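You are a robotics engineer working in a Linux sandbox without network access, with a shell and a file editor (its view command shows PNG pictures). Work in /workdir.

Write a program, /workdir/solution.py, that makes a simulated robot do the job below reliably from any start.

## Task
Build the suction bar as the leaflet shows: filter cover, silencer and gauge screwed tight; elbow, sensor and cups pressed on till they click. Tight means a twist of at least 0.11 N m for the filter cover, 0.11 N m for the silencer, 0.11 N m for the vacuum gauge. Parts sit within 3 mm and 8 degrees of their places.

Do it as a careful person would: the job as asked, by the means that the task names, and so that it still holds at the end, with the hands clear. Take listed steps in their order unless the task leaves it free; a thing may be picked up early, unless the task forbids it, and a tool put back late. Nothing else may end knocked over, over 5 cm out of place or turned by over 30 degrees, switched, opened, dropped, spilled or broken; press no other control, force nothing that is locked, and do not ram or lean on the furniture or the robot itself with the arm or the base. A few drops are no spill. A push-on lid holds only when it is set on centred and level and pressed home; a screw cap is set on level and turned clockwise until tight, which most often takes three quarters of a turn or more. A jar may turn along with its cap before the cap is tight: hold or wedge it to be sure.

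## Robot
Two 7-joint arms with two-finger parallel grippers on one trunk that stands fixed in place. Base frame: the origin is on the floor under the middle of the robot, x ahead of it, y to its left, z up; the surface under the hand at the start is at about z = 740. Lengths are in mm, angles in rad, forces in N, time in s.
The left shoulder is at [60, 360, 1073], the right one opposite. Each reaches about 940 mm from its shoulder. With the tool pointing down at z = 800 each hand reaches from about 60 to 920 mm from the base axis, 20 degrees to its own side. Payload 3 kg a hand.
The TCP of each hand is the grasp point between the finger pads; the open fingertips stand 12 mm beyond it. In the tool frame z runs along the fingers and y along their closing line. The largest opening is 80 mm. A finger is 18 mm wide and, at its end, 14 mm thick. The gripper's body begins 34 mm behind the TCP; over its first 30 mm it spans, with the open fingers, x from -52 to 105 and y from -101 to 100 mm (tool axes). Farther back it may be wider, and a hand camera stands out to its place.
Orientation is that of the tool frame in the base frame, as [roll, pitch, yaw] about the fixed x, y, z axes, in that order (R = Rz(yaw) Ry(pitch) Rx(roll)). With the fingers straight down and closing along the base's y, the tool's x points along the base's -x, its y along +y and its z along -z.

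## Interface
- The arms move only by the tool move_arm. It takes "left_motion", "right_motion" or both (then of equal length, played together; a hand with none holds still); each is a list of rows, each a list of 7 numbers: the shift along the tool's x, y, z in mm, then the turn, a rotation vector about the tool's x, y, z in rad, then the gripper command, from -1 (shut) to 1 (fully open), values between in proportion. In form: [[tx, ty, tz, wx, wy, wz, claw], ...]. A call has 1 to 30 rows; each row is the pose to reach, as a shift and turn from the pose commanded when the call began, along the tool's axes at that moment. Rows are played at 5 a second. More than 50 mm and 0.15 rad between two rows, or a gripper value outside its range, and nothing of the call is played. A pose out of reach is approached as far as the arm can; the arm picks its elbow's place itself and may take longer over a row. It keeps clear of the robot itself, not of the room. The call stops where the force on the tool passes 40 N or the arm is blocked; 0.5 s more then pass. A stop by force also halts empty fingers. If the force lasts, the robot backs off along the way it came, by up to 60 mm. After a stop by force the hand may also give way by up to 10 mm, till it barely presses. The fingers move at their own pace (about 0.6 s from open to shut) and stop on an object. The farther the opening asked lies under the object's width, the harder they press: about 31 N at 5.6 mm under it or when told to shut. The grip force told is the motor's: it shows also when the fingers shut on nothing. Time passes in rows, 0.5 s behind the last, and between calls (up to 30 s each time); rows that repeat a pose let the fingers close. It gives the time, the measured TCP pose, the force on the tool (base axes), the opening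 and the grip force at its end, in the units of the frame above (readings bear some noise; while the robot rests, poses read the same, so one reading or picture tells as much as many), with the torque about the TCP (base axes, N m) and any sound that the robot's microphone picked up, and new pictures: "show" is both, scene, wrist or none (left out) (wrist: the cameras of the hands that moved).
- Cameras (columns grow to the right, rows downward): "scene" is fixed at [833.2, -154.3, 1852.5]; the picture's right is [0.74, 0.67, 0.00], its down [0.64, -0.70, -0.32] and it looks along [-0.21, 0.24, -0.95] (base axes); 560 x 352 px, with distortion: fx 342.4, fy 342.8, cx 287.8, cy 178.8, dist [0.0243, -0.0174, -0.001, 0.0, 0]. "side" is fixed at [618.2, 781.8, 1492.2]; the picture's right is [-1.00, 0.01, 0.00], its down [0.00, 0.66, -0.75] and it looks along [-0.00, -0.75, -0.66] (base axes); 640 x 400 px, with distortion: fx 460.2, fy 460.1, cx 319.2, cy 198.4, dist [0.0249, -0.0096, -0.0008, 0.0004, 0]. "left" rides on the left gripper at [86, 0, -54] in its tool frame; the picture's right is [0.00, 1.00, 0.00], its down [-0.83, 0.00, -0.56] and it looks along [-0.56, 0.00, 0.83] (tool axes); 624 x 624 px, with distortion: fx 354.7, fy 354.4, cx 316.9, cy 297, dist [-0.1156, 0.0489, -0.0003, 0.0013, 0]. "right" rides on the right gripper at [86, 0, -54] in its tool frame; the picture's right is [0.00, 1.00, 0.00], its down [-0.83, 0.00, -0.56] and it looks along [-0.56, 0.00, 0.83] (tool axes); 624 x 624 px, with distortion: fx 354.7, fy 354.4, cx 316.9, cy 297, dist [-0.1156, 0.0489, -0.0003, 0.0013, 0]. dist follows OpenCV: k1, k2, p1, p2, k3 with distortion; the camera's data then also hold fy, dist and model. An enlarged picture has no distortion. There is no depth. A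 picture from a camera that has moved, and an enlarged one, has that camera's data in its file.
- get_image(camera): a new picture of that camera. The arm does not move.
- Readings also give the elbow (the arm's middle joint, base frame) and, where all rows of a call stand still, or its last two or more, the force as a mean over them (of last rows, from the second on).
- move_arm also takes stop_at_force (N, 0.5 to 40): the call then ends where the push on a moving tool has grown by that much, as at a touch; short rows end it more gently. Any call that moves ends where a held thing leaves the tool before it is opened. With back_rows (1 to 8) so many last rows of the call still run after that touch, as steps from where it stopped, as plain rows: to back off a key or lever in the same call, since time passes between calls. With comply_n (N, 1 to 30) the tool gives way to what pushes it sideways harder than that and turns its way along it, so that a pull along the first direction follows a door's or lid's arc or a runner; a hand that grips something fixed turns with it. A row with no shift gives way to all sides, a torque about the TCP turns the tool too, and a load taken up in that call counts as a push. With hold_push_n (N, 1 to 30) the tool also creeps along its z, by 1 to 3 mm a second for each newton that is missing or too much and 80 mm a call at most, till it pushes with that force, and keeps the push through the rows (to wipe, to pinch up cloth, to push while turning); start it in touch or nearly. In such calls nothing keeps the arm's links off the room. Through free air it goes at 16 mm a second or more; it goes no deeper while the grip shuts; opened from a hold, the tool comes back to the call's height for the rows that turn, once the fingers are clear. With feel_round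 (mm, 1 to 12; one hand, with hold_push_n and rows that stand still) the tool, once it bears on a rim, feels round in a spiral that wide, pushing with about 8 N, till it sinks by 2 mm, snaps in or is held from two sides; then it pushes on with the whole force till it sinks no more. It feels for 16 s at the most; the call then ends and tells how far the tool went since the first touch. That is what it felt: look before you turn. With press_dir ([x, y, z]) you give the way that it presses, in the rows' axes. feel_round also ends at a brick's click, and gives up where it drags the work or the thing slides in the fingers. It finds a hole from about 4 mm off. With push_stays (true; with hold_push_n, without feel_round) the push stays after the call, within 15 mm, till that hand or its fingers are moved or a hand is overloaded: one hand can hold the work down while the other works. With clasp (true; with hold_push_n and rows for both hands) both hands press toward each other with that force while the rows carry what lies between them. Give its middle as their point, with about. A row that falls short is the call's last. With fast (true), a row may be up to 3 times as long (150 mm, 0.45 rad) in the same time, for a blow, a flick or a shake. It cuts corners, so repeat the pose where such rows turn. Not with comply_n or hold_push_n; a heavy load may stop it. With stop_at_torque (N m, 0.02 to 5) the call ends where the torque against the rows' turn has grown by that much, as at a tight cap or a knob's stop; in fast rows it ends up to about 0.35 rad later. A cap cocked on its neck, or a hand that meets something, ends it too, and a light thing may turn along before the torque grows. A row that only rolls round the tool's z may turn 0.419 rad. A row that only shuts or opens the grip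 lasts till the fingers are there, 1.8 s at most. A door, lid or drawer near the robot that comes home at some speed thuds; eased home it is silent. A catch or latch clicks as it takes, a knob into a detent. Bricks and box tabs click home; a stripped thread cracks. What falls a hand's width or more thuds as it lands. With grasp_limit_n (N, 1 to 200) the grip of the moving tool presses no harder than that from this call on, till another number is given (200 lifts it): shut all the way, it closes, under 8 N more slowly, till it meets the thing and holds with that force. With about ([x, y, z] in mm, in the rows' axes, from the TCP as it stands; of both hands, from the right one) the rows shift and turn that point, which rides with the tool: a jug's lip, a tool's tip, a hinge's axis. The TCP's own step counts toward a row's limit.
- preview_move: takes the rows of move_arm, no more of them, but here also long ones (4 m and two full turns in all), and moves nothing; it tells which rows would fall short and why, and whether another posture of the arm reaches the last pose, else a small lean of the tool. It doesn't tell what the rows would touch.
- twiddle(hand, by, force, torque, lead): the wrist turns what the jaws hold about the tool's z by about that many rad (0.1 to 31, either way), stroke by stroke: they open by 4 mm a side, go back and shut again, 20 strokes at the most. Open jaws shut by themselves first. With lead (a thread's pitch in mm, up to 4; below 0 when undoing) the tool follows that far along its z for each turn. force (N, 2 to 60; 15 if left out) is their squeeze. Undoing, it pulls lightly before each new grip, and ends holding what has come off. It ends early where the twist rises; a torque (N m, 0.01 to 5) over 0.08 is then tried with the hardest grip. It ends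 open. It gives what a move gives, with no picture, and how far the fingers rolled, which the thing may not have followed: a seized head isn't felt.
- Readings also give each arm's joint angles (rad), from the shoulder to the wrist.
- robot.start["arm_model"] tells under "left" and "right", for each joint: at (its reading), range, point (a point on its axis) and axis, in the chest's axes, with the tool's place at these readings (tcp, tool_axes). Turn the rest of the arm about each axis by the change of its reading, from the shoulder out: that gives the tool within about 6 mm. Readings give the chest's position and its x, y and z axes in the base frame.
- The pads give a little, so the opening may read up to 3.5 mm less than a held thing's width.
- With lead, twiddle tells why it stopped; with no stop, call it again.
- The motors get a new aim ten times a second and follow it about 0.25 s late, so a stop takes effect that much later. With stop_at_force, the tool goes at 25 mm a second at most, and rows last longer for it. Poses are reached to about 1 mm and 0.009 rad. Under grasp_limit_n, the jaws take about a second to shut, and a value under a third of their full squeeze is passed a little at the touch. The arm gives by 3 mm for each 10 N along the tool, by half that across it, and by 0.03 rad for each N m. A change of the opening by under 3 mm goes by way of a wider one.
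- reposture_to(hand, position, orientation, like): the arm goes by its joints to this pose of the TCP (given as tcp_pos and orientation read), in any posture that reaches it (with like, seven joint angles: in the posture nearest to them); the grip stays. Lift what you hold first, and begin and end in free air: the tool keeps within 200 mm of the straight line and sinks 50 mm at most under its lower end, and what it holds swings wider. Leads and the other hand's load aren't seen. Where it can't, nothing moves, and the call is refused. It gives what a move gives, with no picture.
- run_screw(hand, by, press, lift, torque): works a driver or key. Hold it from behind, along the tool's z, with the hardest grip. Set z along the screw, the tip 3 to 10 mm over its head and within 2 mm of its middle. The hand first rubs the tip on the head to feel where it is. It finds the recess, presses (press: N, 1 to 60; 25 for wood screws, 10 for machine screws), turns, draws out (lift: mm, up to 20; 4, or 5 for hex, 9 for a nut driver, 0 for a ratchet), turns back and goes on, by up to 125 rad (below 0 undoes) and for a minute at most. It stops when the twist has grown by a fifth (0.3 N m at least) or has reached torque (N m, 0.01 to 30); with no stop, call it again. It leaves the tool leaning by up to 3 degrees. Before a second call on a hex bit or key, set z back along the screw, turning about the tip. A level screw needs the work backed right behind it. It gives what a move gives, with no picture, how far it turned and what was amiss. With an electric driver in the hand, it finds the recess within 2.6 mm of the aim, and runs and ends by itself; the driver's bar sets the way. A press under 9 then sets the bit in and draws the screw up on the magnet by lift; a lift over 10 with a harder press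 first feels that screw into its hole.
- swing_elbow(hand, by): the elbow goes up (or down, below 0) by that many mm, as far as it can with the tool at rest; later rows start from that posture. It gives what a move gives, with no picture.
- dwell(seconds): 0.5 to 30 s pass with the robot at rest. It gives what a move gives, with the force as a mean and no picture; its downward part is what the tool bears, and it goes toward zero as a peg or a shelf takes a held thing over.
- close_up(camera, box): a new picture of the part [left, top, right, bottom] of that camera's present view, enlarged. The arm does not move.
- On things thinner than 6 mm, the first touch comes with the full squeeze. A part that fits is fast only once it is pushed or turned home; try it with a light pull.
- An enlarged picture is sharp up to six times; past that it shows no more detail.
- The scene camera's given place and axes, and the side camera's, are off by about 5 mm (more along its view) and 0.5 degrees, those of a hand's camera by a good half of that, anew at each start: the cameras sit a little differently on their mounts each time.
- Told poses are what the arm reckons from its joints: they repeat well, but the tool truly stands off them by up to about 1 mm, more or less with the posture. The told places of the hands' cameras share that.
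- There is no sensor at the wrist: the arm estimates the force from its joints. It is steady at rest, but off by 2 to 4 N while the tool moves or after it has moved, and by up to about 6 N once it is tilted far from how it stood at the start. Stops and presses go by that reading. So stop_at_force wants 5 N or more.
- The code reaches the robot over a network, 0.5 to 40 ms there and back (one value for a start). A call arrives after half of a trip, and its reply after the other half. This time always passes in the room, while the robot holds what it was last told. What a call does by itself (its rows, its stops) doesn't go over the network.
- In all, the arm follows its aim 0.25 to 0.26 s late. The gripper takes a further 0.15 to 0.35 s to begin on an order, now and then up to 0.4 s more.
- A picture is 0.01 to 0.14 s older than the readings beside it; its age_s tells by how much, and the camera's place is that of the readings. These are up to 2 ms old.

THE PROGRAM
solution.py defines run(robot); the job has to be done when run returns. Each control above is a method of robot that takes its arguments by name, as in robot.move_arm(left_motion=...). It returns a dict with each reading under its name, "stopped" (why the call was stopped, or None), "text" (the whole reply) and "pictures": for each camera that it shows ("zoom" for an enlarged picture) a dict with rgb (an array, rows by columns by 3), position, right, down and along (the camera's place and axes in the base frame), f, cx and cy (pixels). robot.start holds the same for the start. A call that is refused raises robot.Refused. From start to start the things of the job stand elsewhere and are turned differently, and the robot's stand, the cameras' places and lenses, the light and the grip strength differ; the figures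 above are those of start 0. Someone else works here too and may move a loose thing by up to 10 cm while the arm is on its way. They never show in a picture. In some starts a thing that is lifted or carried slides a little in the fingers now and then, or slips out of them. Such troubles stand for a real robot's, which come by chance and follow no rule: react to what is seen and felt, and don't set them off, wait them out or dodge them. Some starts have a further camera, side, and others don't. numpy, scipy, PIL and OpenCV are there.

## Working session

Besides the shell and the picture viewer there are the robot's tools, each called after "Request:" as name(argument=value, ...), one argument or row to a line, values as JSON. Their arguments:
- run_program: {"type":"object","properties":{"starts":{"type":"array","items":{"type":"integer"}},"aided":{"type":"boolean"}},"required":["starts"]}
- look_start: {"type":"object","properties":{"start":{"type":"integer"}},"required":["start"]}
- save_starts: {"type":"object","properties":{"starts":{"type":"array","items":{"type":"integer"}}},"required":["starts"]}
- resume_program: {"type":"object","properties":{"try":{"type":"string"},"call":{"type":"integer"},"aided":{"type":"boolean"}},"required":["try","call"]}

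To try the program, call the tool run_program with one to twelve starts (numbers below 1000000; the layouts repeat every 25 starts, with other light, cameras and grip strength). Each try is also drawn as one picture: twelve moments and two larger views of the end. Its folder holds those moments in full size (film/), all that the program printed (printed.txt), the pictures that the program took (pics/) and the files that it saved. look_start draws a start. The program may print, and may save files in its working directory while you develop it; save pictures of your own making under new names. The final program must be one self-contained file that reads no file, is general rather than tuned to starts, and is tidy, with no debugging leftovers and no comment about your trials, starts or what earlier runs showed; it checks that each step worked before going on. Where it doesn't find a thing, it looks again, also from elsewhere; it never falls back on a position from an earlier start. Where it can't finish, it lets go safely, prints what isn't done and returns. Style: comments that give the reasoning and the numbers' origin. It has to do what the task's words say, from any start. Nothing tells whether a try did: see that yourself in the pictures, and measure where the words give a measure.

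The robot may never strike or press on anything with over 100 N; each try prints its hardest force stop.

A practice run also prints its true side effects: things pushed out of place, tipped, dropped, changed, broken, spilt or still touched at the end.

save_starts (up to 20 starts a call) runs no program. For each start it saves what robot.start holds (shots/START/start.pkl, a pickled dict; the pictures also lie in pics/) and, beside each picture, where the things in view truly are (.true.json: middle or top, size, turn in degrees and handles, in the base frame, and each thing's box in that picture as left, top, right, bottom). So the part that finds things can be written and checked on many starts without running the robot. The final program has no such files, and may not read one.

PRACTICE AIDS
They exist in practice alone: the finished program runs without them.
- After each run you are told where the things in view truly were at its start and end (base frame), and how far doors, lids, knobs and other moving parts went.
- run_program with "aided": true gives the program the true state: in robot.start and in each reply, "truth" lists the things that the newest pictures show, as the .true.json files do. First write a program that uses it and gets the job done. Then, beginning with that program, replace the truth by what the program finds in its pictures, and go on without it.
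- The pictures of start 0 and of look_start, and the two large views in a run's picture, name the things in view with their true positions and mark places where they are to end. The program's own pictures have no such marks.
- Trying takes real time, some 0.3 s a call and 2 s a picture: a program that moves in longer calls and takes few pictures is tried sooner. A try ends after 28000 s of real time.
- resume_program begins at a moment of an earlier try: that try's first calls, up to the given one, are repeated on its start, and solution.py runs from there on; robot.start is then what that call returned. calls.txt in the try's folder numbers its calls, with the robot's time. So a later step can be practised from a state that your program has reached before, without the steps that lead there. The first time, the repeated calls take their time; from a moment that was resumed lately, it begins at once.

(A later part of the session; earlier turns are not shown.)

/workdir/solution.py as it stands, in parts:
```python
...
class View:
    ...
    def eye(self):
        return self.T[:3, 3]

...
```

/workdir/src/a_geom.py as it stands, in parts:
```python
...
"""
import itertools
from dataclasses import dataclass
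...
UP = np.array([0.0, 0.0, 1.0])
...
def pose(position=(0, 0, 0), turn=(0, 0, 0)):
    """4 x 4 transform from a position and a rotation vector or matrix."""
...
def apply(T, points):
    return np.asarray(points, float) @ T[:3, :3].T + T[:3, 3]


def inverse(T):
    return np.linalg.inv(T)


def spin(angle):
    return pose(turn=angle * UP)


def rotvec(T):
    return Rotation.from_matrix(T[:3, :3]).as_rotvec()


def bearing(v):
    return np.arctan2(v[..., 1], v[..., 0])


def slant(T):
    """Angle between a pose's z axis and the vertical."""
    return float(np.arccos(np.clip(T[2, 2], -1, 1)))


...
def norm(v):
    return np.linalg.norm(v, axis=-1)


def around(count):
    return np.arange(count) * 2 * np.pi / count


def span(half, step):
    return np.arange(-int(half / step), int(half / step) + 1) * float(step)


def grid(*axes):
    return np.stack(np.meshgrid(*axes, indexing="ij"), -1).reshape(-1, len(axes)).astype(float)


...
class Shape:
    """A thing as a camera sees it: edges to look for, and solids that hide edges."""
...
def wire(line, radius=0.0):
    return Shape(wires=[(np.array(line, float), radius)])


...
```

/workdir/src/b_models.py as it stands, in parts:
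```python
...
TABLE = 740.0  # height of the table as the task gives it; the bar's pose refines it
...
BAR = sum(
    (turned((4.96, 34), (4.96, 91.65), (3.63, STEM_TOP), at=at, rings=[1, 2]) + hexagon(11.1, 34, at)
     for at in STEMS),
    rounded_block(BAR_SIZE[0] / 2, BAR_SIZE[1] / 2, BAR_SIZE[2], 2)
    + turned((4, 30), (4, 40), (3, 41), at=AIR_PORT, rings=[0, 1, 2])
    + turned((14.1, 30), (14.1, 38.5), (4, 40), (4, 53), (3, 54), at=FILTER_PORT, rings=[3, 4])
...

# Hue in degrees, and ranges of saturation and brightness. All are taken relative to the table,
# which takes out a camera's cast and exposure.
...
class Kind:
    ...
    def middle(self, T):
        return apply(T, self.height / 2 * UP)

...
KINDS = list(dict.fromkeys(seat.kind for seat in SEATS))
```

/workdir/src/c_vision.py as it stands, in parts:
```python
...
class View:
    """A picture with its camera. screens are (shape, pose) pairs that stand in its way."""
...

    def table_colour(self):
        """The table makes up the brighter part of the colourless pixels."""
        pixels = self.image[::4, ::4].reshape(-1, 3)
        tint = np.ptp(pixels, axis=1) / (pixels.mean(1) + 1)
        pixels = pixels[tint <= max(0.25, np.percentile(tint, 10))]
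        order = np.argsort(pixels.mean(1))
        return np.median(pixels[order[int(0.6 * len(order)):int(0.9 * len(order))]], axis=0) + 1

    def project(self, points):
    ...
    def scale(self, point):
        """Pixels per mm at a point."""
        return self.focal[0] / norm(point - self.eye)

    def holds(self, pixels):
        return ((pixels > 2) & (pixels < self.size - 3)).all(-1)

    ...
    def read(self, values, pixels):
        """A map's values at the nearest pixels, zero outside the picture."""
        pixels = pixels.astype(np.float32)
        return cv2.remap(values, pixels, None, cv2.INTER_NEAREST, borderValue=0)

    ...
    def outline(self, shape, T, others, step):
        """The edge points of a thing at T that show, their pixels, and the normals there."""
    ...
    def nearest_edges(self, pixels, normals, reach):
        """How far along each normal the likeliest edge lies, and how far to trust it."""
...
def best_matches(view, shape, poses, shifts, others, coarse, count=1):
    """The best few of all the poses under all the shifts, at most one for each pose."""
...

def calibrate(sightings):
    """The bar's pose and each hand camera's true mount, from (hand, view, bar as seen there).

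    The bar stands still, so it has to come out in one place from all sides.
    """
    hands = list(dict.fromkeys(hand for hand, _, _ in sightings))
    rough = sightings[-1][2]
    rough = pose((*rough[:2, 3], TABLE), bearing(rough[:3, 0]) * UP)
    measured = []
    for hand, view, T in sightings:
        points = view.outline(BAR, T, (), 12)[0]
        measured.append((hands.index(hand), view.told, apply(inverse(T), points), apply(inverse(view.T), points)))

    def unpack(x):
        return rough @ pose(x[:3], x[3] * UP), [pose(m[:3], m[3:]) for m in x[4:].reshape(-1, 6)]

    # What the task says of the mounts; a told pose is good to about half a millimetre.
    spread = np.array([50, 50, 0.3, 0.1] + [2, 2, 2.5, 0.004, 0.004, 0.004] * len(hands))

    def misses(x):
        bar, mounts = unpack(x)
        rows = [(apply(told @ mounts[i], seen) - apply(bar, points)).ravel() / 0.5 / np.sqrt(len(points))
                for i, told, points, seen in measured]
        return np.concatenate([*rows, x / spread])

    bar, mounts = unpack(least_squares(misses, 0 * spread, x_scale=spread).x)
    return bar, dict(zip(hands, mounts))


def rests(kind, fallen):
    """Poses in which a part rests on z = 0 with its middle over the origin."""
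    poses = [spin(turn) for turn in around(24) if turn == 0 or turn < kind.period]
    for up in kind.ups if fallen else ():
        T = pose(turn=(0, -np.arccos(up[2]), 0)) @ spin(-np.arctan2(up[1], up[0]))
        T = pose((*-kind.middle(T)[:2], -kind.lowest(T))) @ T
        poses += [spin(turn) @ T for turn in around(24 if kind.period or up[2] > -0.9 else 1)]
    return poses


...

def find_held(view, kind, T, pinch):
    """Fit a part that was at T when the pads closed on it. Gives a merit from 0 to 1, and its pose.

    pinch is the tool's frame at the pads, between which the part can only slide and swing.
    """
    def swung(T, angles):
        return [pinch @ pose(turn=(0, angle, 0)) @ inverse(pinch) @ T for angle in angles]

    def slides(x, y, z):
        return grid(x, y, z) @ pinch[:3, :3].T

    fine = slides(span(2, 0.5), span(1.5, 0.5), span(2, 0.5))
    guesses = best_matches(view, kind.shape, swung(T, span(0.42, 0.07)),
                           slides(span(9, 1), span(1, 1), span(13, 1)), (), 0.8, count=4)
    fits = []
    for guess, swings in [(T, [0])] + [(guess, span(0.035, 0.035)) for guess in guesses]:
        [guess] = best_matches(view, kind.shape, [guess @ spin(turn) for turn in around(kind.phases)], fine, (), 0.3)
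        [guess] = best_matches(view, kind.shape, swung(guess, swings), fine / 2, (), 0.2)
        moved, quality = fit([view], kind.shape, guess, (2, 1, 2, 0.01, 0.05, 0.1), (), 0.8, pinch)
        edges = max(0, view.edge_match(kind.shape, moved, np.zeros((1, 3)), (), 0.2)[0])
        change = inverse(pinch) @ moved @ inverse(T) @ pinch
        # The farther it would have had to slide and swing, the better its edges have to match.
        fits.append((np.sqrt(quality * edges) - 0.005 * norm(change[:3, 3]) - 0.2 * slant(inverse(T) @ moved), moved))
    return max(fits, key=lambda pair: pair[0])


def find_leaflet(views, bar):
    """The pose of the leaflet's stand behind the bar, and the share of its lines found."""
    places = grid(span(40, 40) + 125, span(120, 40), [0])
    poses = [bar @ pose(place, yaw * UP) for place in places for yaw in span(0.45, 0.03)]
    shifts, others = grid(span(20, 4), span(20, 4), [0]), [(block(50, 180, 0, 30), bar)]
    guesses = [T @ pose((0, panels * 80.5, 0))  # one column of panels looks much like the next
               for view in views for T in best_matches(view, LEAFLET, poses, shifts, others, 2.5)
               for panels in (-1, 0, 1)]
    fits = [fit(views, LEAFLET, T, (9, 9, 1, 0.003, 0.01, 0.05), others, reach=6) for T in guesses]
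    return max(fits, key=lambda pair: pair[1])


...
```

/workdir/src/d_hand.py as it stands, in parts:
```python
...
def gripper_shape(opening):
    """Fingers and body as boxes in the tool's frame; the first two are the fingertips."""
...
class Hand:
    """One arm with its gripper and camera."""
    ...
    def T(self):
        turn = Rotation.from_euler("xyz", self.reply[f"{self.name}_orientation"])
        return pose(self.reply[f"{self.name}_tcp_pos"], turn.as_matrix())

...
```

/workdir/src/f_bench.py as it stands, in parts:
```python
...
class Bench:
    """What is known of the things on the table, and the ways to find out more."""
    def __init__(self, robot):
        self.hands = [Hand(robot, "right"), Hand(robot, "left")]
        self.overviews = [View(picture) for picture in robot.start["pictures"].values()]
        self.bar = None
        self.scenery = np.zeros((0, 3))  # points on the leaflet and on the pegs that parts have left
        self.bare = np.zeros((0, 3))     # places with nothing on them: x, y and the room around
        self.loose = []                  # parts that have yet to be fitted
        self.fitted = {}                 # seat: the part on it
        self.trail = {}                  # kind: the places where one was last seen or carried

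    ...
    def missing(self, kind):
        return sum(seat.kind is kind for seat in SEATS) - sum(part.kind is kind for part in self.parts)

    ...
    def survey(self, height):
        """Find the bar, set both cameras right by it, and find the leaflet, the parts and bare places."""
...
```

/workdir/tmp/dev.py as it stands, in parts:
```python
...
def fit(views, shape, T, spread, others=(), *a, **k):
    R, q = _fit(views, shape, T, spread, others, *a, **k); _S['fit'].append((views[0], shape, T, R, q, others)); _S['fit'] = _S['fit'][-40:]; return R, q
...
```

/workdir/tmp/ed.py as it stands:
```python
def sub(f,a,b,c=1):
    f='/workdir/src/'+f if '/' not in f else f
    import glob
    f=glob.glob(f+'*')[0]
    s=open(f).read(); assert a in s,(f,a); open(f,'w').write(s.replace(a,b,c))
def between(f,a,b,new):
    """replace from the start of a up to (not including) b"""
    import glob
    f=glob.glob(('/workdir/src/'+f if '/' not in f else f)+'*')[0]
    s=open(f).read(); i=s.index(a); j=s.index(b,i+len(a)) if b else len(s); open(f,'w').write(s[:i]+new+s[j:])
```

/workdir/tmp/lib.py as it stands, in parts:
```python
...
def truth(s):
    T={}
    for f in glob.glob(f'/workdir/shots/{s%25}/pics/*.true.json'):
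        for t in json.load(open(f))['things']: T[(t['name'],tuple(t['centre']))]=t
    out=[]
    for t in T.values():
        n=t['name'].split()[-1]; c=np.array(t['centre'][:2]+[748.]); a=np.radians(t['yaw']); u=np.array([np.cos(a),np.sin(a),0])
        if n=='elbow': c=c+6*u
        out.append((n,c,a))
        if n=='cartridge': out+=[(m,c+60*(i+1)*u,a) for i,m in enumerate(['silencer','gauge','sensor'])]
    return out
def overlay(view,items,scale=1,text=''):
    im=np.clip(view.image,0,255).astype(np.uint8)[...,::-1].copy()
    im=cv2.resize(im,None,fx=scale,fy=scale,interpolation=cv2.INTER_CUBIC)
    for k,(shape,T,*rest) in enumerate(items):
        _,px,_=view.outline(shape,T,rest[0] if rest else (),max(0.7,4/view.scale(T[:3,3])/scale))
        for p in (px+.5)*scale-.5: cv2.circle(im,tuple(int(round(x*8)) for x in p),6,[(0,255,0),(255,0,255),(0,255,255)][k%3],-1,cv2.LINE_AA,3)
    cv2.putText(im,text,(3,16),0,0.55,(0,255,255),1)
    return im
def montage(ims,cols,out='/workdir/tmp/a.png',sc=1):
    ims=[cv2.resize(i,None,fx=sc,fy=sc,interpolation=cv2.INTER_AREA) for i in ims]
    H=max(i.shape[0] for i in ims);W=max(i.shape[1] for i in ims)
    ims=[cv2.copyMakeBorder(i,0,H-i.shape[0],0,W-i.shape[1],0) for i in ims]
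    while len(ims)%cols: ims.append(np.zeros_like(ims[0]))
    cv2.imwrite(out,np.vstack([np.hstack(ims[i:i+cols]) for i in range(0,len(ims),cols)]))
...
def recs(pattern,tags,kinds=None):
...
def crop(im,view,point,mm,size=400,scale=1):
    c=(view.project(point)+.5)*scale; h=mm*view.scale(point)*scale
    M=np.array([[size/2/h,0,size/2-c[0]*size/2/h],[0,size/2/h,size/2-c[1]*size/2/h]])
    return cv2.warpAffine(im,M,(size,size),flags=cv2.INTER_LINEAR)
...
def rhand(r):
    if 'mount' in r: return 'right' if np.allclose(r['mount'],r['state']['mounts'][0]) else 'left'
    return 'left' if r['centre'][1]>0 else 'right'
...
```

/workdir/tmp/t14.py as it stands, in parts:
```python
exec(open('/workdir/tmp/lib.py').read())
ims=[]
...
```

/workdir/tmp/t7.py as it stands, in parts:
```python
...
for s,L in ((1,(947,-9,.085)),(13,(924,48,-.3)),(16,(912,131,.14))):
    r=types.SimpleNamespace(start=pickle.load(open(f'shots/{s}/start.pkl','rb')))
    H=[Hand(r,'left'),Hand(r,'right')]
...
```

View /workdir/tmp/a.png

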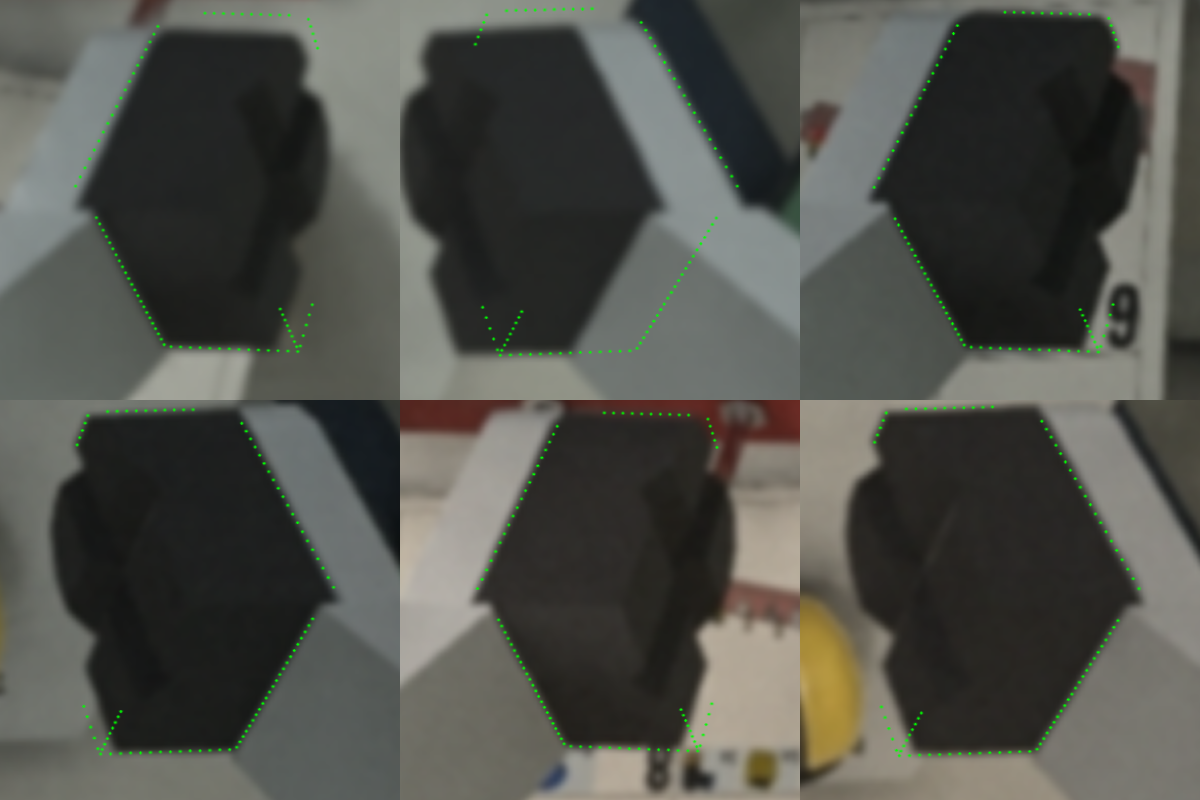

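```bash
cd /workdir && cat > tmp/t15.py <<'EOF'
exec(open('/workdir/tmp/lib.py').read())
def pads(op,a,z0,z1,o1,o0,of,di):
    sh=Shape()
    for s in (-1,1):
        y=lambda d:s*(op/2+d)
        sh+=wire([(a,y(1),z1),(a,y(o1),z1),(a,y(o0),z0)])+wire([(a,y(of),z0),(-a,y(of),z0),(-a,y(di),z0),(-a,y(di),z0+6)])
    return sh
x=np.array([8.7,-6.5,9.7,10.6,11.3,9.8,1.2])
groups=[]
R=recs('015*',('held',),['spring','bush','filter','cartridge','elbow','sensor'])
for s in range(25):
    st=pickle.load(open(f'shots/{s}/start.pkl','rb'))
    for h in ('left','right'):
        v=View(st['pictures'][h]); T=pose(st[h+'_tcp_pos'],Rotation.from_euler('xyz',st[h+'_orientation']).as_matrix())
        [G]=best_matches(v,pads(80,*x),[T],grid(span(6,.5),span(5,.5),span(6,.5)),(),.3)
        G,q=fit([v],pads(80,*x),G,(9,9,9,.005,.005,.005),(),.8)
        d=inverse(T)@G; g=dict(m=np.r_[d[:3,3],rotvec(d)],obs=[(v,T,80.)],name=f'{s}{h[0]}',q=q)
        for r in [r for r in R if r['run']==f'015_{s}' and rhand(r)==h][::2]: g['obs'].append((View(r['pic']),r['hand'],r['w']))
        groups.append(g)
print(np.sort([g['q'] for g in groups]))
def pts(op,x): 
    sh=pads(op,*x); P=[];D=[]
    for line,_ in sh.wires:
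        for a,b in zip(line,line[1:]):
            t=np.linspace(.12,.88,8)[:,None]; P.append(a+t*(b-a)); D.append(0*t+(b-a))
    return np.vstack(P),np.vstack(D)
for it in range(8):
    n=len(x); H=np.eye(n)*1e-2; gq=np.zeros(n); back=[]
    for g in groups:
        Js=[];Ms=[];Ws=[]
        for v,T,op in g['obs']:
            f=lambda x,m:v.project(apply(T@pose(m[:3],m[3:]),pts(op,x)[0]))
            P,D=pts(op,x); M=T@pose(g['m'][:3],g['m'][3:]); px=v.project(apply(M,P)); t=v.project(apply(M,P+.001*D))-px; N=t[:,::-1]*(-1,1)/norm(t)[:,None]
            sc=v.scale(T[:3,3]); lim=max(1.2,sc*(1.0 if it<3 else .4)); miss,tr=v.nearest_edges(px,N,lim); tr=tr*v.holds(px)
            z=np.r_[x,g['m']]; J=np.array([((f((z+1e-4*e)[:n],(z+1e-4*e)[n:])-px)*N).sum(1)/1e-4 for e in np.eye(n+6)]).T
            Js.append(J/lim); Ms.append(miss/lim); Ws.append(tr/(1+(miss/lim/.5)**2)**2)
        J=np.vstack(Js); m=np.concatenate(Ms); w=np.concatenate(Ws); A=(J.T*w)@J; b=(J.T*w)@m
        K=np.array([3,3,3,.005,.005,.005])**-2.; A[n:,n:]+=np.diag(K); b[n:]-=K*g['m']
        S=np.linalg.inv(A[n:,n:]); H+=A[:n,:n]-A[:n,n:]@S@A[n:,:n]; gq+=b[:n]-A[:n,n:]@S@b[n:]; back.append((S,A,b)); g['w']=[x.mean() for x in Ws]
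    dx=np.linalg.solve(H,gq); x=x+dx
    for g,(S,A,b) in zip(groups,back): g['m']=g['m']+S@(b[n:]-A[n:,:n]@dx)
    print(x)
print(np.sqrt(np.diag(np.linalg.inv(H))))
M=np.array([g['m'] for g in groups]); print(M.mean(0),M.std(0)*[1,1,1,57,57,57])
for g in groups:
    if len(g['obs'])>1:
        v,T,_=g['obs'][0]; r=[r for r in R if r['run']=='015_'+g['name'][:-1] and rhand(r)[0]==g['name'][-1]][0]
        C=inverse(T)@v.told; print(g['name'],g['m'][:3],'after mount',apply(C@r['mount']@inverse(C),g['m'][:3]),np.array(g['w']))
ims=[]
for g in [g for g in groups if len(g['obs'])>1][:3]:
    for v,T,op in g['obs'][:2]:
        M=T@pose(g['m'][:3],g['m'][3:]); k=4 if op==80 else 1; ims.append(crop(overlay(v,[(pads(op,*x),M)],k),v,apply(M,(0,op/2+6,0)),16,400,k))
montage(ims[::2]+ims[1::2],3)
EOF
python tmp/t15.py
```

```text
[0.47 0.49 0.57 0.65 0.65 0.66 0.67 0.67 0.67 0.68 0.68 0.68 0.69 0.69 0.69 0.69 0.69 0.7  0.7  0.7  0.7  0.7  0.71 0.71 0.71 0.71 0.71 0.71 0.71 0.72 0.72 0.72 0.72
 0.72 0.72 0.72 0.72 0.72 0.74 0.74 0.74 0.74 0.74 0.74 0.75 0.75 0.75 0.75 0.76 0.77]
[ 9.07 -3.88 11.38 10.3  10.47  9.52  0.94]
[ 9.01 -4.1  11.06 10.12 10.21  9.28  0.74]
[ 8.93 -4.31 10.84  9.96 10.04  9.06  0.57]
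[ 8.92 -4.34 10.8   9.93 10.02  9.03  0.54]
[ 8.92 -4.37 10.76  9.9   9.98  9.    0.51]
[ 8.92 -4.4  10.71  9.86  9.94  8.97  0.48]
[ 8.93 -4.42 10.66  9.82  9.9   8.94  0.46]
[ 8.94 -4.44 10.61  9.78  9.86  8.92  0.45]
[0.06 0.43 0.43 0.07 0.07 0.04 0.03]
[-0.61  0.08 -0.   -0.    0.    0.  ] [2.15 1.72 2.41 0.16 0.02 0.11]
1l [ 2.05 -0.31 -3.72] after mount [ 1.15 -0.17 -0.7 ] [0.75 0.31 0.27 0.09 0.19 0.17 0.29 0.09]
1r [-0.72 -0.92  0.17] after mount [-0.1   0.12 -0.81] [0.88 0.33]
13l [ 2.87  1.07 -1.66] after mount [ 1.22 -0.58 -0.71] [0.77 0.39 0.36 0.08 0.06 0.24]
16l [-1.92  2.22  2.8 ] after mount [-1.    0.3   0.06] [0.5  0.3  0.2  0.25 0.29 0.37 0.27 0.26 0.2 ]
16r [0.54 1.19 3.49] after mount [ 1.03 -0.34 -0.39] [0.76 0.56]
22l [-1.79 -2.49  3.7 ] after mount [ 0.8  -0.2  -0.88] [0.38 0.16 0.22 0.28 0.23 0.22 0.28 0.26 0.14 0.16]
22r [-1.79 -0.86  1.14] after mount [-0.07 -0.74 -0.09] [0.6  0.2  0.36 0.3 ]
```

View /workdir/tmp/a.png

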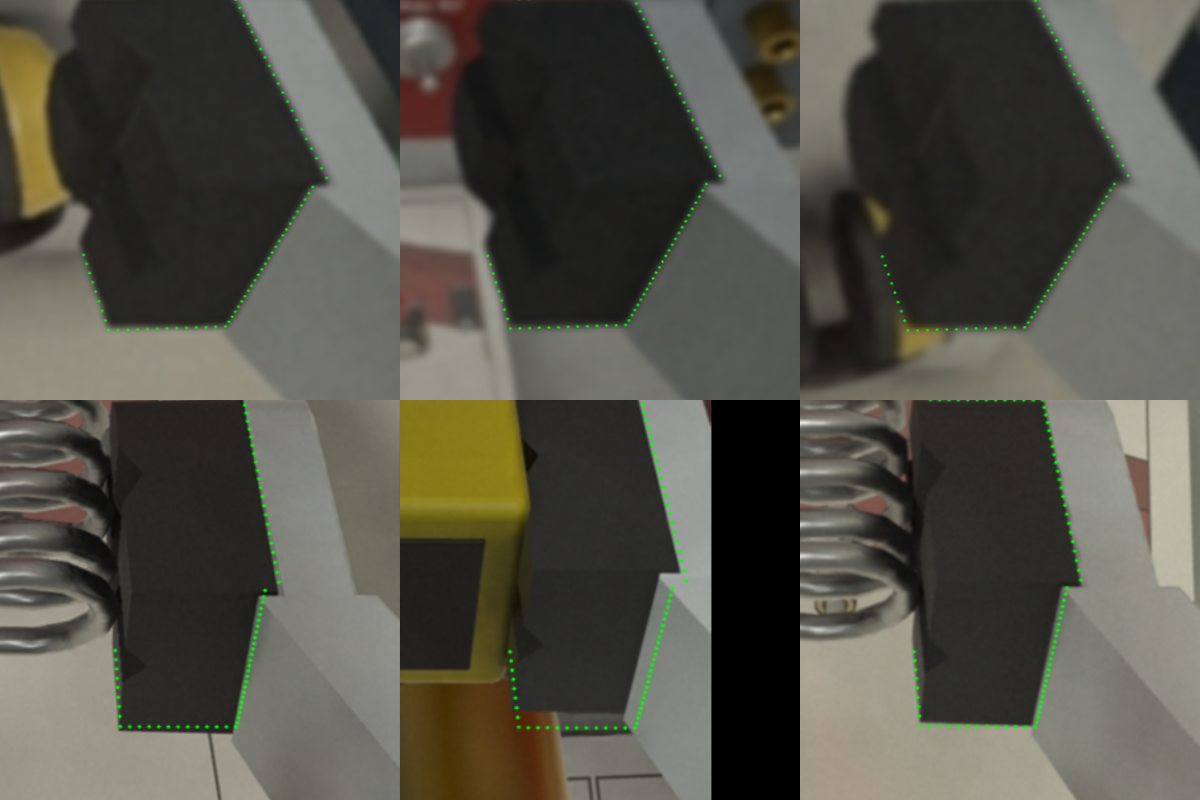

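```bash
cd /workdir && cat > tmp/t16.py <<'EOF'
exec(open('/workdir/tmp/lib.py').read())
def pads(a,z0,z1,o,of,di):
    return sum((wire(np.multiply(l,(1,s,1))) for s in (-1,1) for l in ([(a,41,z1),(a,o,z1),(a,o,z0)],[(a,of,z0),(-a,of,z0),(-a,di,z0),(-a,di,z0+6)])),Shape())
V=[]
for s in range(25):
    st=pickle.load(open(f'shots/{s}/start.pkl','rb'))
    for h in ('left','right'): V.append((View(st['pictures'][h]),pose(st[h+'_tcp_pos'],Rotation.from_euler('xyz',st[h+'_orientation']).as_matrix())))
for x in ([9,-4.3,10.9,50,49.1,40.6],[9,-4.2,11,50.2,49.3,40.7],[9,-4.5,10.7,49.8,48.9,40.4],[9,-4,11.3,50.3,49.4,40.8]):
    sh=pads(*x); M=[];Q=[]
    for v,T in V:
        [G]=best_matches(v,sh,[T],grid(span(7,.5),span(7,.5),span(7,.5)),(),.3)
        G,q=fit([v],sh,G,(9,9,9,.005,.005,.005),(),.8); M.append((inverse(T)@G)[:3,3]); Q.append(q)
    print(x,np.mean(M,0),np.std(M,0),np.abs(M).max(0),'q',np.mean(Q).round(3),np.sort(Q)[:5])
EOF
python tmp/t16.py
```

```text
[9, -4.3, 10.9, 50, 49.1, 40.6] [-1.1   0.14  0.1 ] [2.21 1.7  2.53] [5.34 4.69 6.52] q 0.882 [0.78 0.81 0.83 0.83 0.84]
[9, -4.2, 11, 50.2, 49.3, 40.7] [-1.4   0.14  0.19] [2.22 1.71 2.54] [5.66 4.72 6.44] q 0.891 [0.82 0.83 0.83 0.85 0.85]
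[9, -4.5, 10.7, 49.8, 48.9, 40.4] [-0.77  0.14  0.1 ] [2.2  1.69 2.53] [5.   4.67 6.51] q 0.85 [0.73 0.78 0.79 0.8  0.8 ]
[9, -4, 11.3, 50.3, 49.4, 40.8] [-1.58  0.14  0.09] [2.22 1.71 2.55] [5.85 4.73 6.56] q 0.886 [0.8  0.82 0.84 0.84 0.85]
```

```bash
cd /workdir && python - <<'EOF'
exec(open('tmp/ed.py').read())
sub('b_','''# Hue in degrees,''','''# The outline of the two black pads of an open hand as its camera sees them, in the tool's frame.
PADS = sum((wire(np.multiply(line, (1, sign, 1))) for sign in (-1, 1) for line in (
    [(8.85, 41, 10.1), (8.85, 49.35, 10.1), (8.85, 49.35, -4.9)],
    [(8.85, 48.45, -4.9), (-8.85, 48.45, -4.9), (-8.85, 40, -4.9), (-8.85, 40, 1)])), Shape())

# Hue in degrees,''')
between('c_','def calibrate(','def rests(','''def find_pads(view, tool):
    """Where the open pads seem to be, from the tool's told pose, and the share of their edges found."""
    [T] = best_matches(view, PADS, [tool], grid(*[span(8, 0.5)] * 3), (), 0.3)
    return fit([view], PADS, T, (9, 9, 9, 0.005, 0.005, 0.005), reach=0.8)


def calibrate(sightings):
    """The bar's pose and each hand camera's true mount, from (hand, view, bar as seen there).

    The bar stands still, so it has to come out in one place from all sides, and the pads have to
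    come out on the tool.
    """
    hands = list(dict.fromkeys(hand for hand, _, _ in sightings))
    rough = sightings[-1][2]
    rough = pose((*rough[:2, 3], TABLE), bearing(rough[:3, 0]) * UP)
    on_bar, on_pads = [], []
    for hand, view, T in sightings:
        points = view.outline(BAR, T, (), 12)[0]
        on_bar.append((hands.index(hand), view.told, apply(inverse(T), points), apply(inverse(view.T), points)))
        T, quality = find_pads(view.unscreened(), view.told @ inverse(hand.camera))
        if quality > 0.7:
            on_pads.append((hands.index(hand), hand.camera, apply(inverse(view.T), T[:3, 3])))

    def unpack(x):
        return rough @ pose(x[:3], x[3] * UP), [pose(m[:3], m[3:]) for m in x[4:].reshape(-1, 6)]

    # What the task says of the mounts; a told pose is good to about half a millimetre.
    spread = np.array([50, 50, 0.3, 0.1] + [2, 2, 2.5, 0.004, 0.004, 0.004] * len(hands))

    def misses(x):
        bar, mounts = unpack(x)
        rows = [(apply(told @ mounts[i], seen) - apply(bar, points)).ravel() / 0.5 / np.sqrt(len(points))
                for i, told, points, seen in on_bar]
        rows += [apply(camera @ mounts[i], seen) / 0.2 for i, camera, seen in on_pads]
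        return np.concatenate([*rows, x / spread])

    bar, mounts = unpack(least_squares(misses, 0 * spread, x_scale=spread).x)
    return bar, dict(zip(hands, mounts))


''')
sub('c_','''    def table_colour(self):''','''    def unscreened(self):
        view = copy.copy(self)
        view.screens = []
        return view

    def table_colour(self):''')
sub('a_','import itertools','import copy\nimport itertools')
EOF
cat tmp/survey0.py | head -30; python - <<'EOF'
import pickle
d=pickle.load(open('/workdir/runs/010_start1/survey.pkl','rb'))
print(type(d),len(d)); x=d[0] if isinstance(d,list) else d; print(x.keys() if hasattr(x,'keys') else [type(y) if not isinstance(y,(str,int,float)) else y for y in x])
EOF
ls runs/015_start1/pics | head -30; cat runs/015_start1/pics/00[0-9]_right.json | head -40
```

```text
import pickle
def run(robot):
    hands=[Hand(robot,'left'),Hand(robot,'right')]
    log=[]
    def snap(h,tag,zooms=()):
        p=robot.get_image(camera=h.name)['pictures'][h.name]
        z=[robot.close_up(camera=h.name,box=b)['pictures']['zoom'] for b in zooms]
        log.append(dict(tag=tag,hand=h.name,T=h.T,pic=p,zooms=z,w=h.width,q=h.reply[h.name+'_joint angles']))
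    def park(h):
        s=h.stance; p=np.array([560,480*h.outward,980.]); h.travel(np.r_[p,s[3]-bearing(s[:3]-h.shoulder)+bearing(p-h.shoulder),0],900)
    park(hands[0])
    for h in hands[::-1]:
        h.travel([650,310*h.outward,970,0,0],900); snap(h,'survey',[[160,20,470,330]] if h.name=='left' else [])
        h.travel([620,40+90*h.outward,970,0,0],900); snap(h,'survey')
        P=np.array([810,50+40*h.outward,770.]); az=bearing(P-h.shoulder)
        for rel,lean in((0,-.25),(1.6,0),(3.1,.35)):
            s=np.r_[P,az-h.outward*rel,lean]; s[:3]-=170*tool_axes(s)[:,2]
            h.travel(h.within_reach(s,690),900); snap(h,'bar')
        if h.name=='right': park(h)
    pickle.dump(log,open('survey.pkl','wb'))
<class 'list'> 10
dict_keys(['tag', 'hand', 'T', 'pic', 'zooms', 'w', 'q'])
000_left.json
000_left.png
000_right.json
000_right.png
000_scene.json
000_scene.png
000_side.json
000_side.png
001_right.json
001_right.png
002_left.json
002_left.png
005_right.json
005_right.png
008_right.json
008_right.png
010_right.json
010_right.png
013_right.json
013_right.png
016_left.json
016_left.png
019_left.json
019_left.png
021_left.json
021_left.png
024_left.json
024_left.png
027_zoom.json
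027_zoom.png
{"position": [320.0, -58.2, 1135.7], "right": [-0.0018, 1.0, 0.0007], "down": [0.8274, 0.001, 0.5617], "along": [0.5617, 0.0016, -0.8274], "f": 354.7, "cx": 316.9, "cy": 297.0, "fy": 354.4, "dist": [-0.1156, 0.0489, -0.0003, 0.0013, 0], "model": "radial", "age_s": 0.033}{"position": [320.0, -58.1, 1135.6], "right": [-0.0022, 1.0, 0.0008], "down": [0.8277, 0.0014, 0.5613], "along": [0.5613, 0.0019, -0.8277], "f": 354.7, "cx": 316.9, "cy": 297.0, "fy": 354.4, "dist": [-0.1156, 0.0489, -0.0003, 0.0013, 0], "model": "radial", "age_s": 0.033}{"position": [552.8, -308.6, 1028.8], "right": [-0.0015, 1.0, 0.0001], "down": [0.8269, 0.0012, 0.5624], "along": [0.5624, 0.0009, -0.8269], "f": 354.7, "cx": 316.9, "cy": 297.0, "fy": 354.4, "dist": [-0.1156, 0.0489, -0.0003, 0.0013, 0], "model": "radial", "age_s": 0.032}{"position": [554.5, -81.7, 1026.6], "right": [-0.0016, 1.0, 0.0007], "down": [0.8275, 0.001, 0.5614], "along": [0.5614, 0.0016, -0.8275], "f": 354.7, "cx": 316.9, "cy": 297.0, "fy": 354.4, "dist": [-0.1156, 0.0489, -0.0003, 0.0013, 0], "model": "radial", "age_s": 0.036}
```

```bash
cd /workdir && python - <<'EOF'
exec(open('tmp/ed.py').read())
sub('c_','''    def unscreened(self):
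        view = copy.copy(self)
        view.screens = []
        return view

''','')
sub('c_','view.unscreened()','view')
sub('c_','''    [T] = best_matches(view, PADS,''','''    view = copy.copy(view)
    view.screens = []
    [T] = best_matches(view, PADS,''')
EOF
cat > tmp/b_survey.py <<'EOF'
exec(open('/workdir/tmp/lib.py').read())
def pic(f): d=json.load(open(f[:-3]+'json')); d['rgb']=cv2.imread(f)[...,::-1].copy(); return d
class R:
    def __init__(s,run):
        n=int(run.split('start')[1]); s.start=pickle.load(open(f'/workdir/shots/{n%25}/start.pkl','rb'))
        s.files=[f for f in sorted(glob.glob(f'{run}/pics/*.png')) if f.endswith(('left.png','right.png'))][2:]
        s.start['pictures']={f.split('_')[-1][:-4]:pic(f) for f in glob.glob(f'{run}/pics/000*.png')}
    def get_image(s,camera): return {'pictures':{camera:pic(s.files.pop(0))}}
def look(h):
    v=View(h.robot.get_image(h.name)['pictures'][h.name]); v.screens=[(gripper_shape(80),v.told@inverse(h.camera))]; return v
Hand.look=look; Bench.go=Bench.gaze=lambda *a,**k:None
_sp=spot_parts; L=[]
def spot_parts(view,kind,*a):
    F=_sp(view,kind,*a); L.extend((kind,m,T) for m,T in F); return F
for run in sorted(glob.glob('/workdir/runs/'+sys.argv[1])):
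    L.clear(); b=Bench(R(run)); t=time.time(); b.survey(230); n=int(run.split('start')[1]); TR=truth(n)
    print(run[-12:],'%.0fs'%(time.time()-t),b.bar[:3,3],rotvec(b.bar)[2].round(4),'missing',[k.name for k in KINDS if b.missing(k)],len(b.scenery))
    for h in b.hands: print('   ',h.name,h.mount[:3,3],np.degrees(rotvec(h.mount)))
    err=lambda k,T:min(norm(c[:2]-T[:2,3]) for nm,c,_ in TR if nm==k.name.split()[-1])
    print('    err',np.array([err(p.kind,p.T) for p in b.loose]).round(1))
    print('    true min',sorted((round(m,2),k.name) for k,m,T in L if err(k,T)<8)[:4],'false max',sorted((round(m,2),k.name) for k,m,T in L if err(k,T)>8)[-4:])
EOF
python tmp/b_survey.py '015*' | sed 's/np.float[0-9]*//g'
```

```text
Traceback (most recent call last):
  File "/workdir/tmp/b_survey.py", line 16, in <module>
    L.clear(); b=Bench(R(run)); t=time.time(); b.survey(230); n=int(run.split('start')[1]); TR=truth(n)
                                               ~~~~~~~~^^^^^
  File "/workdir/src/f_bench.py", line 138, in survey
    self.bar, mounts = calibrate(sightings)
                       ~~~~~~~~~^^^^^^^^^^^
  File "/workdir/src/c_vision.py", line 264, in calibrate
    T, quality = find_pads(view, view.told @ inverse(hand.camera))
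                 ~~~~~~~~~^^^^^^^^^^^^^^^^^^^^^^^^^^^^^^^^^^^^^^^^
  File "/workdir/src/c_vision.py", line 247, in find_pads
    [T] = best_matches(view, PADS, [tool], grid(*[span(8, 0.5)] * 3), (), 0.3)
          ~~~~~~~~~~~~^^^^^^^^^^^^^^^^^^^^^^^^^^^^^^^^^^^^^^^^^^^^^^^^^^^^^^^^
  File "/workdir/src/c_vision.py", line 213, in best_matches
    match = view.edge_match(shape, T, shifts, others, coarse)
  File "/workdir/src/c_vision.py", line 132, in edge_match
    seen = self.read(field, self.moved_pixels(points, shifts))
  File "/workdir/src/c_vision.py", line 62, in read
    return cv2.remap(values, pixels, None, cv2.INTER_NEAREST, borderValue=0)
           ~~~~~~~~~^^^^^^^^^^^^^^^^^^^^^^^^^^^^^^^^^^^^^^^^^^^^^^^^^^^^^^^^
cv2.error: OpenCV(4.12.0) /io/opencv/modules/imgproc/src/imgwarp.cpp:1713: error: (-215:Assertion failed) dst.cols < SHRT_MAX && dst.rows < SHRT_MAX && src.cols < SHRT_MAX && src.rows < SHRT_MAX in function 'remap'
```

```bash
cd /workdir && sed -i 's/grid(\*\[span(8, 0.5)\] \* 3)/grid(*[span(8, 0.6)] * 3)/' src/c_vision.py && python tmp/b_survey.py '015*' | sed 's/np.float[0-9]*//g'
```

```text
s/015_start1 59s [809.73  50.26 739.27] 0.0016 missing ['spring'] 1333
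    right [ 0.62  0.47 -0.24] [0.1  0.11 0.06]
    left [0.25 1.22 4.4 ] [ 0.47 -0.08  0.02]
    err [1.2 1.4 0.6 0.4 0.5 0.8 0.6 0.4 3.  2.7 2.2 1.6 0.6 2.1 0.9]
    true min [((0.2), 'cup'), ((0.38), 'elbow'), ((0.57), 'filter cover'), ((0.6), 'gauge')] false max [((0.29), 'filter'), ((0.29), 'sensor'), ((0.29), 'sensor'), ((0.3), 'sensor')]
/015_start13 38s [810.15  49.48 739.03] -0.0019 missing ['spring'] 1333
    right [-2.27  2.97 -0.91] [0.11 0.46 0.12]
    left [-1.23  2.75  3.21] [ 0.33 -0.19 -0.32]
    err [0.6 0.9 0.3 0.4 0.9 1.4 1.1 0.9 0.1 0.6 0.8 0.2 0.7 0.1 0.5]
    true min [((0.38), 'elbow'), ((0.51), 'elbow'), ((0.58), 'gauge'), ((0.59), 'cup')] false max [((0.18), 'cup'), ((0.2), 'bush'), ((0.2), 'gauge'), ((0.29), 'filter')]
/015_start16 53s [810.64  49.64 739.46] -0.0029 missing ['spring'] 1333
    right [-1.35  3.5  -2.29] [0.19 0.06 0.07]
    left [-1.69  0.11 -2.76] [-0.04 -0.28 -0.13]
    err [0.3 0.1 0.7 1.3 1.9 3.7 2.5 2.7 2.7 3.  1.9 1.4 2.  1.6 1.1]
    true min [((0.0), 'cup'), ((0.17), 'bush'), ((0.33), 'elbow'), ((0.46), 'cup')] false max [((0.21), 'bush'), ((0.22), 'gauge'), ((0.26), 'filter'), ((0.27), 'gauge')]
/015_start22 38s [810.91  49.71 739.72] -0.0033 missing ['spring'] 1333
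    right [ 1.07 -0.72 -1.19] [-0.12  0.04  0.35]
    left [ 1.47 -0.51 -5.82] [-0.17  0.12  0.18]
    err [0.7 1.  1.1 0.8 0.7 0.7 0.1 0.3 0.2 0.2 3.7 4.3 3.2 3.8 2.6]
    true min [((0.46), 'elbow'), ((0.54), 'gauge'), ((0.59), 'cup'), ((0.6), 'cup')] false max [((0.21), 'cup'), ((0.23), 'gauge'), ((0.24), 'filter'), ((0.25), 'filter')]
```

```bash
cd /workdir && python - <<'EOF'
exec(open('tmp/ed.py').read())
sub('c_','[50, 50, 0.3, 0.1]','[50, 50, 0.7, 0.1]')
between('c_','def find_held(','def find_leaflet(','''def find_held(view, kind, T, pinch):
    """Fit a part that was at T when the pads closed on it. Gives a merit from 0 to 1, and its pose.

    pinch is the tool's frame at the pads, between which the part can only slide and swing.
    """
    line, sight = pinch[:3, 1], (kind.middle(T) - view.eye) / norm(kind.middle(T) - view.eye)
    ways = np.array([np.cross(line, sight), line, sight])

    def swung(T, angle):
        return pose(pinch[:3, 3], angle * line) @ pose(-pinch[:3, 3]) @ T

    def polished(guess):
        [guess] = best_matches(view, kind.shape, [guess], grid(span(2, 0.25), span(1, 0.25), [0]) @ ways, (), 0.2)
        frame = pose(kind.middle(guess), np.c_[np.cross(line, guess[:3, 2]), line, guess[:3, 2]])
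        moved, quality = fit([view], kind.shape, guess, (3, 1, 3, 0.01, 0.1, 0.3), (), 0.8, frame)
        slid = norm(apply(moved @ inverse(T), pinch[:3, 3]) - pinch[:3, 3])
        # The farther it would have had to slide and swing, the better its edges have to match.
        return quality - 0.007 * slid - 0.2 * slant(inverse(T) @ moved), moved

    unmoved = [T @ spin(turn) for turn in around(kind.phases)]
    poses = [swung(T, angle) for T in unmoved for angle in span(0.42, 0.07)]
    shifts = grid(span(13, 0.6), span(1.5, 0.7), span(10, 2.5)) @ ways
    guesses = unmoved + best_matches(view, kind.shape, poses, shifts, (), 0.4, count=4 + kind.phases)
    best = max(map(polished, guesses), key=lambda pair: pair[0])
    # A fit most easily sticks fast in the ways that show least: depth, swing and turn.
    for _ in range(3):
        guesses = [guess for sign in (-1, 1) for guess in (
            pose(2 * sign * sight) @ best[1], swung(best[1], 0.05 * sign), best[1] @ spin(0.6 * sign))]
        last, best = best, max([best, *map(polished, guesses[:None if kind.phases > 1 else 6])], key=lambda pair: pair[0])
        if best[0] < last[0] + 0.01:
            break
    return best


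''')
EOF
python tmp/b_held.py '015*' 2>&1 | tail -60
```

```text
015_1 75 spring q 0.72 0.69 d [ 1.8  0.5 -0.4  0.2] pert [-2.   0.   0.6 14.4] true [ 0.5  0.2 -1.5] 0 0
015_1 159 ejector cartridge q 0.88 0.84 d [ 0.8 -0.5 -8.5  0.2] pert [-0.  0.  0. -0.] true [-0.1 -0.6 -0.2] 0 0
015_13 143 filter q 0.93 0.83 d [ 0.3  1.4 -1.9  2. ] pert [-0. -0. -0.  0.] true [-0.5  0.9 -0.3] 2 2
015_13 172 filter cover q 0.81 0.80 d [ 2.   0.1 -0.6  0. ] pert [ 0.  0.  0. -0.] true [2.1 1.  0.4] 0 1
015_13 177 filter cover q 0.79 0.73 d [ 1.5 -0.1  0.5 -2.4] pert [ 0. -0. -0.  0.] true [2.2 0.8 0.5] 3 3
015_13 182 filter cover q 0.81 0.78 d [ 1.6 -0.   0.6 -3.9] pert [-0. -0.  0. -0.] true [ 2.   1.4 -0. ] 4 4
015_13 247 silencer q 0.80 0.75 d [ 2.7  1.  -0.1  0.2] pert [ 0. -0. -0. -0.] true [0. 0. 0.] None 0
015_16 64 spring q 0.82 0.77 d [ 2.2  0.5 -2.7  6.4] pert [-0. -0.  0. -0.] true [-1.1 -0.4  0. ] 6 6
015_16 69 spring q 0.82 0.84 d [ 2.5  0.1 -3.4  6. ] pert [-0. -0.  0. -0.] true [-0.6  0.2 -0.5] 6 6
015_16 73 spring q 0.81 0.84 d [ 2.7 -0.2 -3.2  7.5] pert [-0.  -0.  -0.   0.1] true [-0.7 -0.2  0.4] 7 7
015_16 100 spring q 0.76 0.74 d [ 1.  -1.2 -1.9  0.5] pert [ 1.3 -0.1 -1.1  0.5] true [-1.5  0.5 -2.1] 0 1
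015_16 170 filter q 0.95 0.91 d [ 0.9 -0.1 -1.9  0.1] pert [ 0.  0. -0. -0.] true [-2.1  0.6 -1.1] 0 0
015_16 199 filter cover q 0.86 0.83 d [-1.9 -0.2 -1.5  0.1] pert [-0. -0.  0.  0.] true [-0.3  0.8  0.4] 0 0
015_16 407 cup q 0.89 0.84 d [ 6.9  0.3 -4.8  0. ] pert [ 0.1  0.2  0.1 -0.3] true [-0.2  0.1 -0. ] 2 1
015_22 37 spring q 0.63 0.77 d [ 0.2  0.  -0.3  0.3] pert [  8.    0.7  -4.8 -14.6] true [-5.5  0.9  4.6] 1 14
015_22 51 spring q 0.80 0.65 d [ 0.4  0.4  0.2 -0.5] pert [-1.8 -0.   2.6 -2.7] true [-1.4 -0.5  0.7] 0 1
015_22 56 spring q 0.65 0.54 d [-7.7  0.1  1.9 13.9] pert [ 11.4  -0.5  -8.2 -22.7] true [-12.   -2.    4.8] 20 14
015_22 70 spring q 0.83 0.65 d [ 1.1  0.8 -0.  -0.5] pert [-7.8  0.   4.5  9.2] true [-1.1 -0.8  0.5] 1 1
015_22 84 spring q 0.84 0.65 d [-0.3  1.5 -0.  -0.1] pert [-2.4 -0.5  3.2 -9.1] true [-0.7 -1.   0.3] 1 1
015_22 98 spring q 0.84 0.81 d [-1.9  1.6  0.1 -0.1] pert [ 0.1  0.  -0.1 -0. ] true [-1.2 -1.1  0.1] 0 0
015_22 112 spring q 0.74 0.69 d [ 2.6 -1.2 -2.5  0.3] pert [ 0.  0. -0. -0.] true [-1.7  0.8 -3.7] 0 1
015_22 230 ejector cartridge q 0.90 0.88 d [ 2.3  0.9  0.3 -0.1] pert [ 0.1  0.  -0.1  0.1] true [-2.3 -0.2  0.1] 1 1
015_22 235 ejector cartridge q 0.86 0.89 d [ 6.  -0.3 -2.5 -7.8] pert [-0. -0.  0. -0.] true [-1.7  0.2 -0.1] 8 8
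spring             25 q min 0.63 med [0.82 1.35 0.37 0.12 0.11 2.17] max [ 7.9 13.9 14.1 22.7] mean d [ 0.2  0.2 -0.5  1.5]
bush               16 q min 0.96 med [0.98 1.22 0.13 0.02 0.01 0.54] max [1.9 0.4 0.  0. ] mean d [ 0.6  0.1 -0.4  0.1]
filter             4 q min 0.93 med [0.95 2.03 0.23 0.01 0.01 0.6 ] max [2.4 2.  0.  0. ] mean d [ 0.2  0.3 -1.7  0.6]
ejector cartridge  7 q min 0.85 med [0.9  1.32 0.22 0.02 0.01 0.68] max [8.6 7.8 0.2 0.1] mean d [ 1.4  0.1 -1.8 -1. ]
filter cover       6 q min 0.79 med [0.83 1.65 0.07 0.01 0.01 0.72] max [2.4 3.9 0.  0. ] mean d [ 0.8  0.  -0.2 -1. ]
silencer           4 q min 0.80 med [0.85 1.53 0.18 0.   0.   0.74] max [2.9 0.2 0.  0. ] mean d [ 0.9  0.5 -0.3  0.1]
gauge              3 q min 0.95 med [0.96 1.58 0.09 0.01 0.   0.81] max [1.6 0.2 0.  0. ] mean d [1.  0.5 0.3 0.1]
sensor             10 q min 0.90 med [0.94 0.78 0.46 0.   0.   0.58] max [1.1 1.1 0.1 0.5] mean d [-0.  -0.1  0.  -0.4]
elbow              3 q min 0.95 med [0.95 0.63 0.32 0.02 0.02 0.59] max [1.3 0.5 0.  0.1] mean d [-0.3  0.2 -0.3  0.3]
cup                15 q min 0.88 med [0.91 0.88 0.12 0.01 0.01 0.88] max [8.4 0.3 0.2 0.3] mean d [ 0.6  0.  -0.3  0. ]
```

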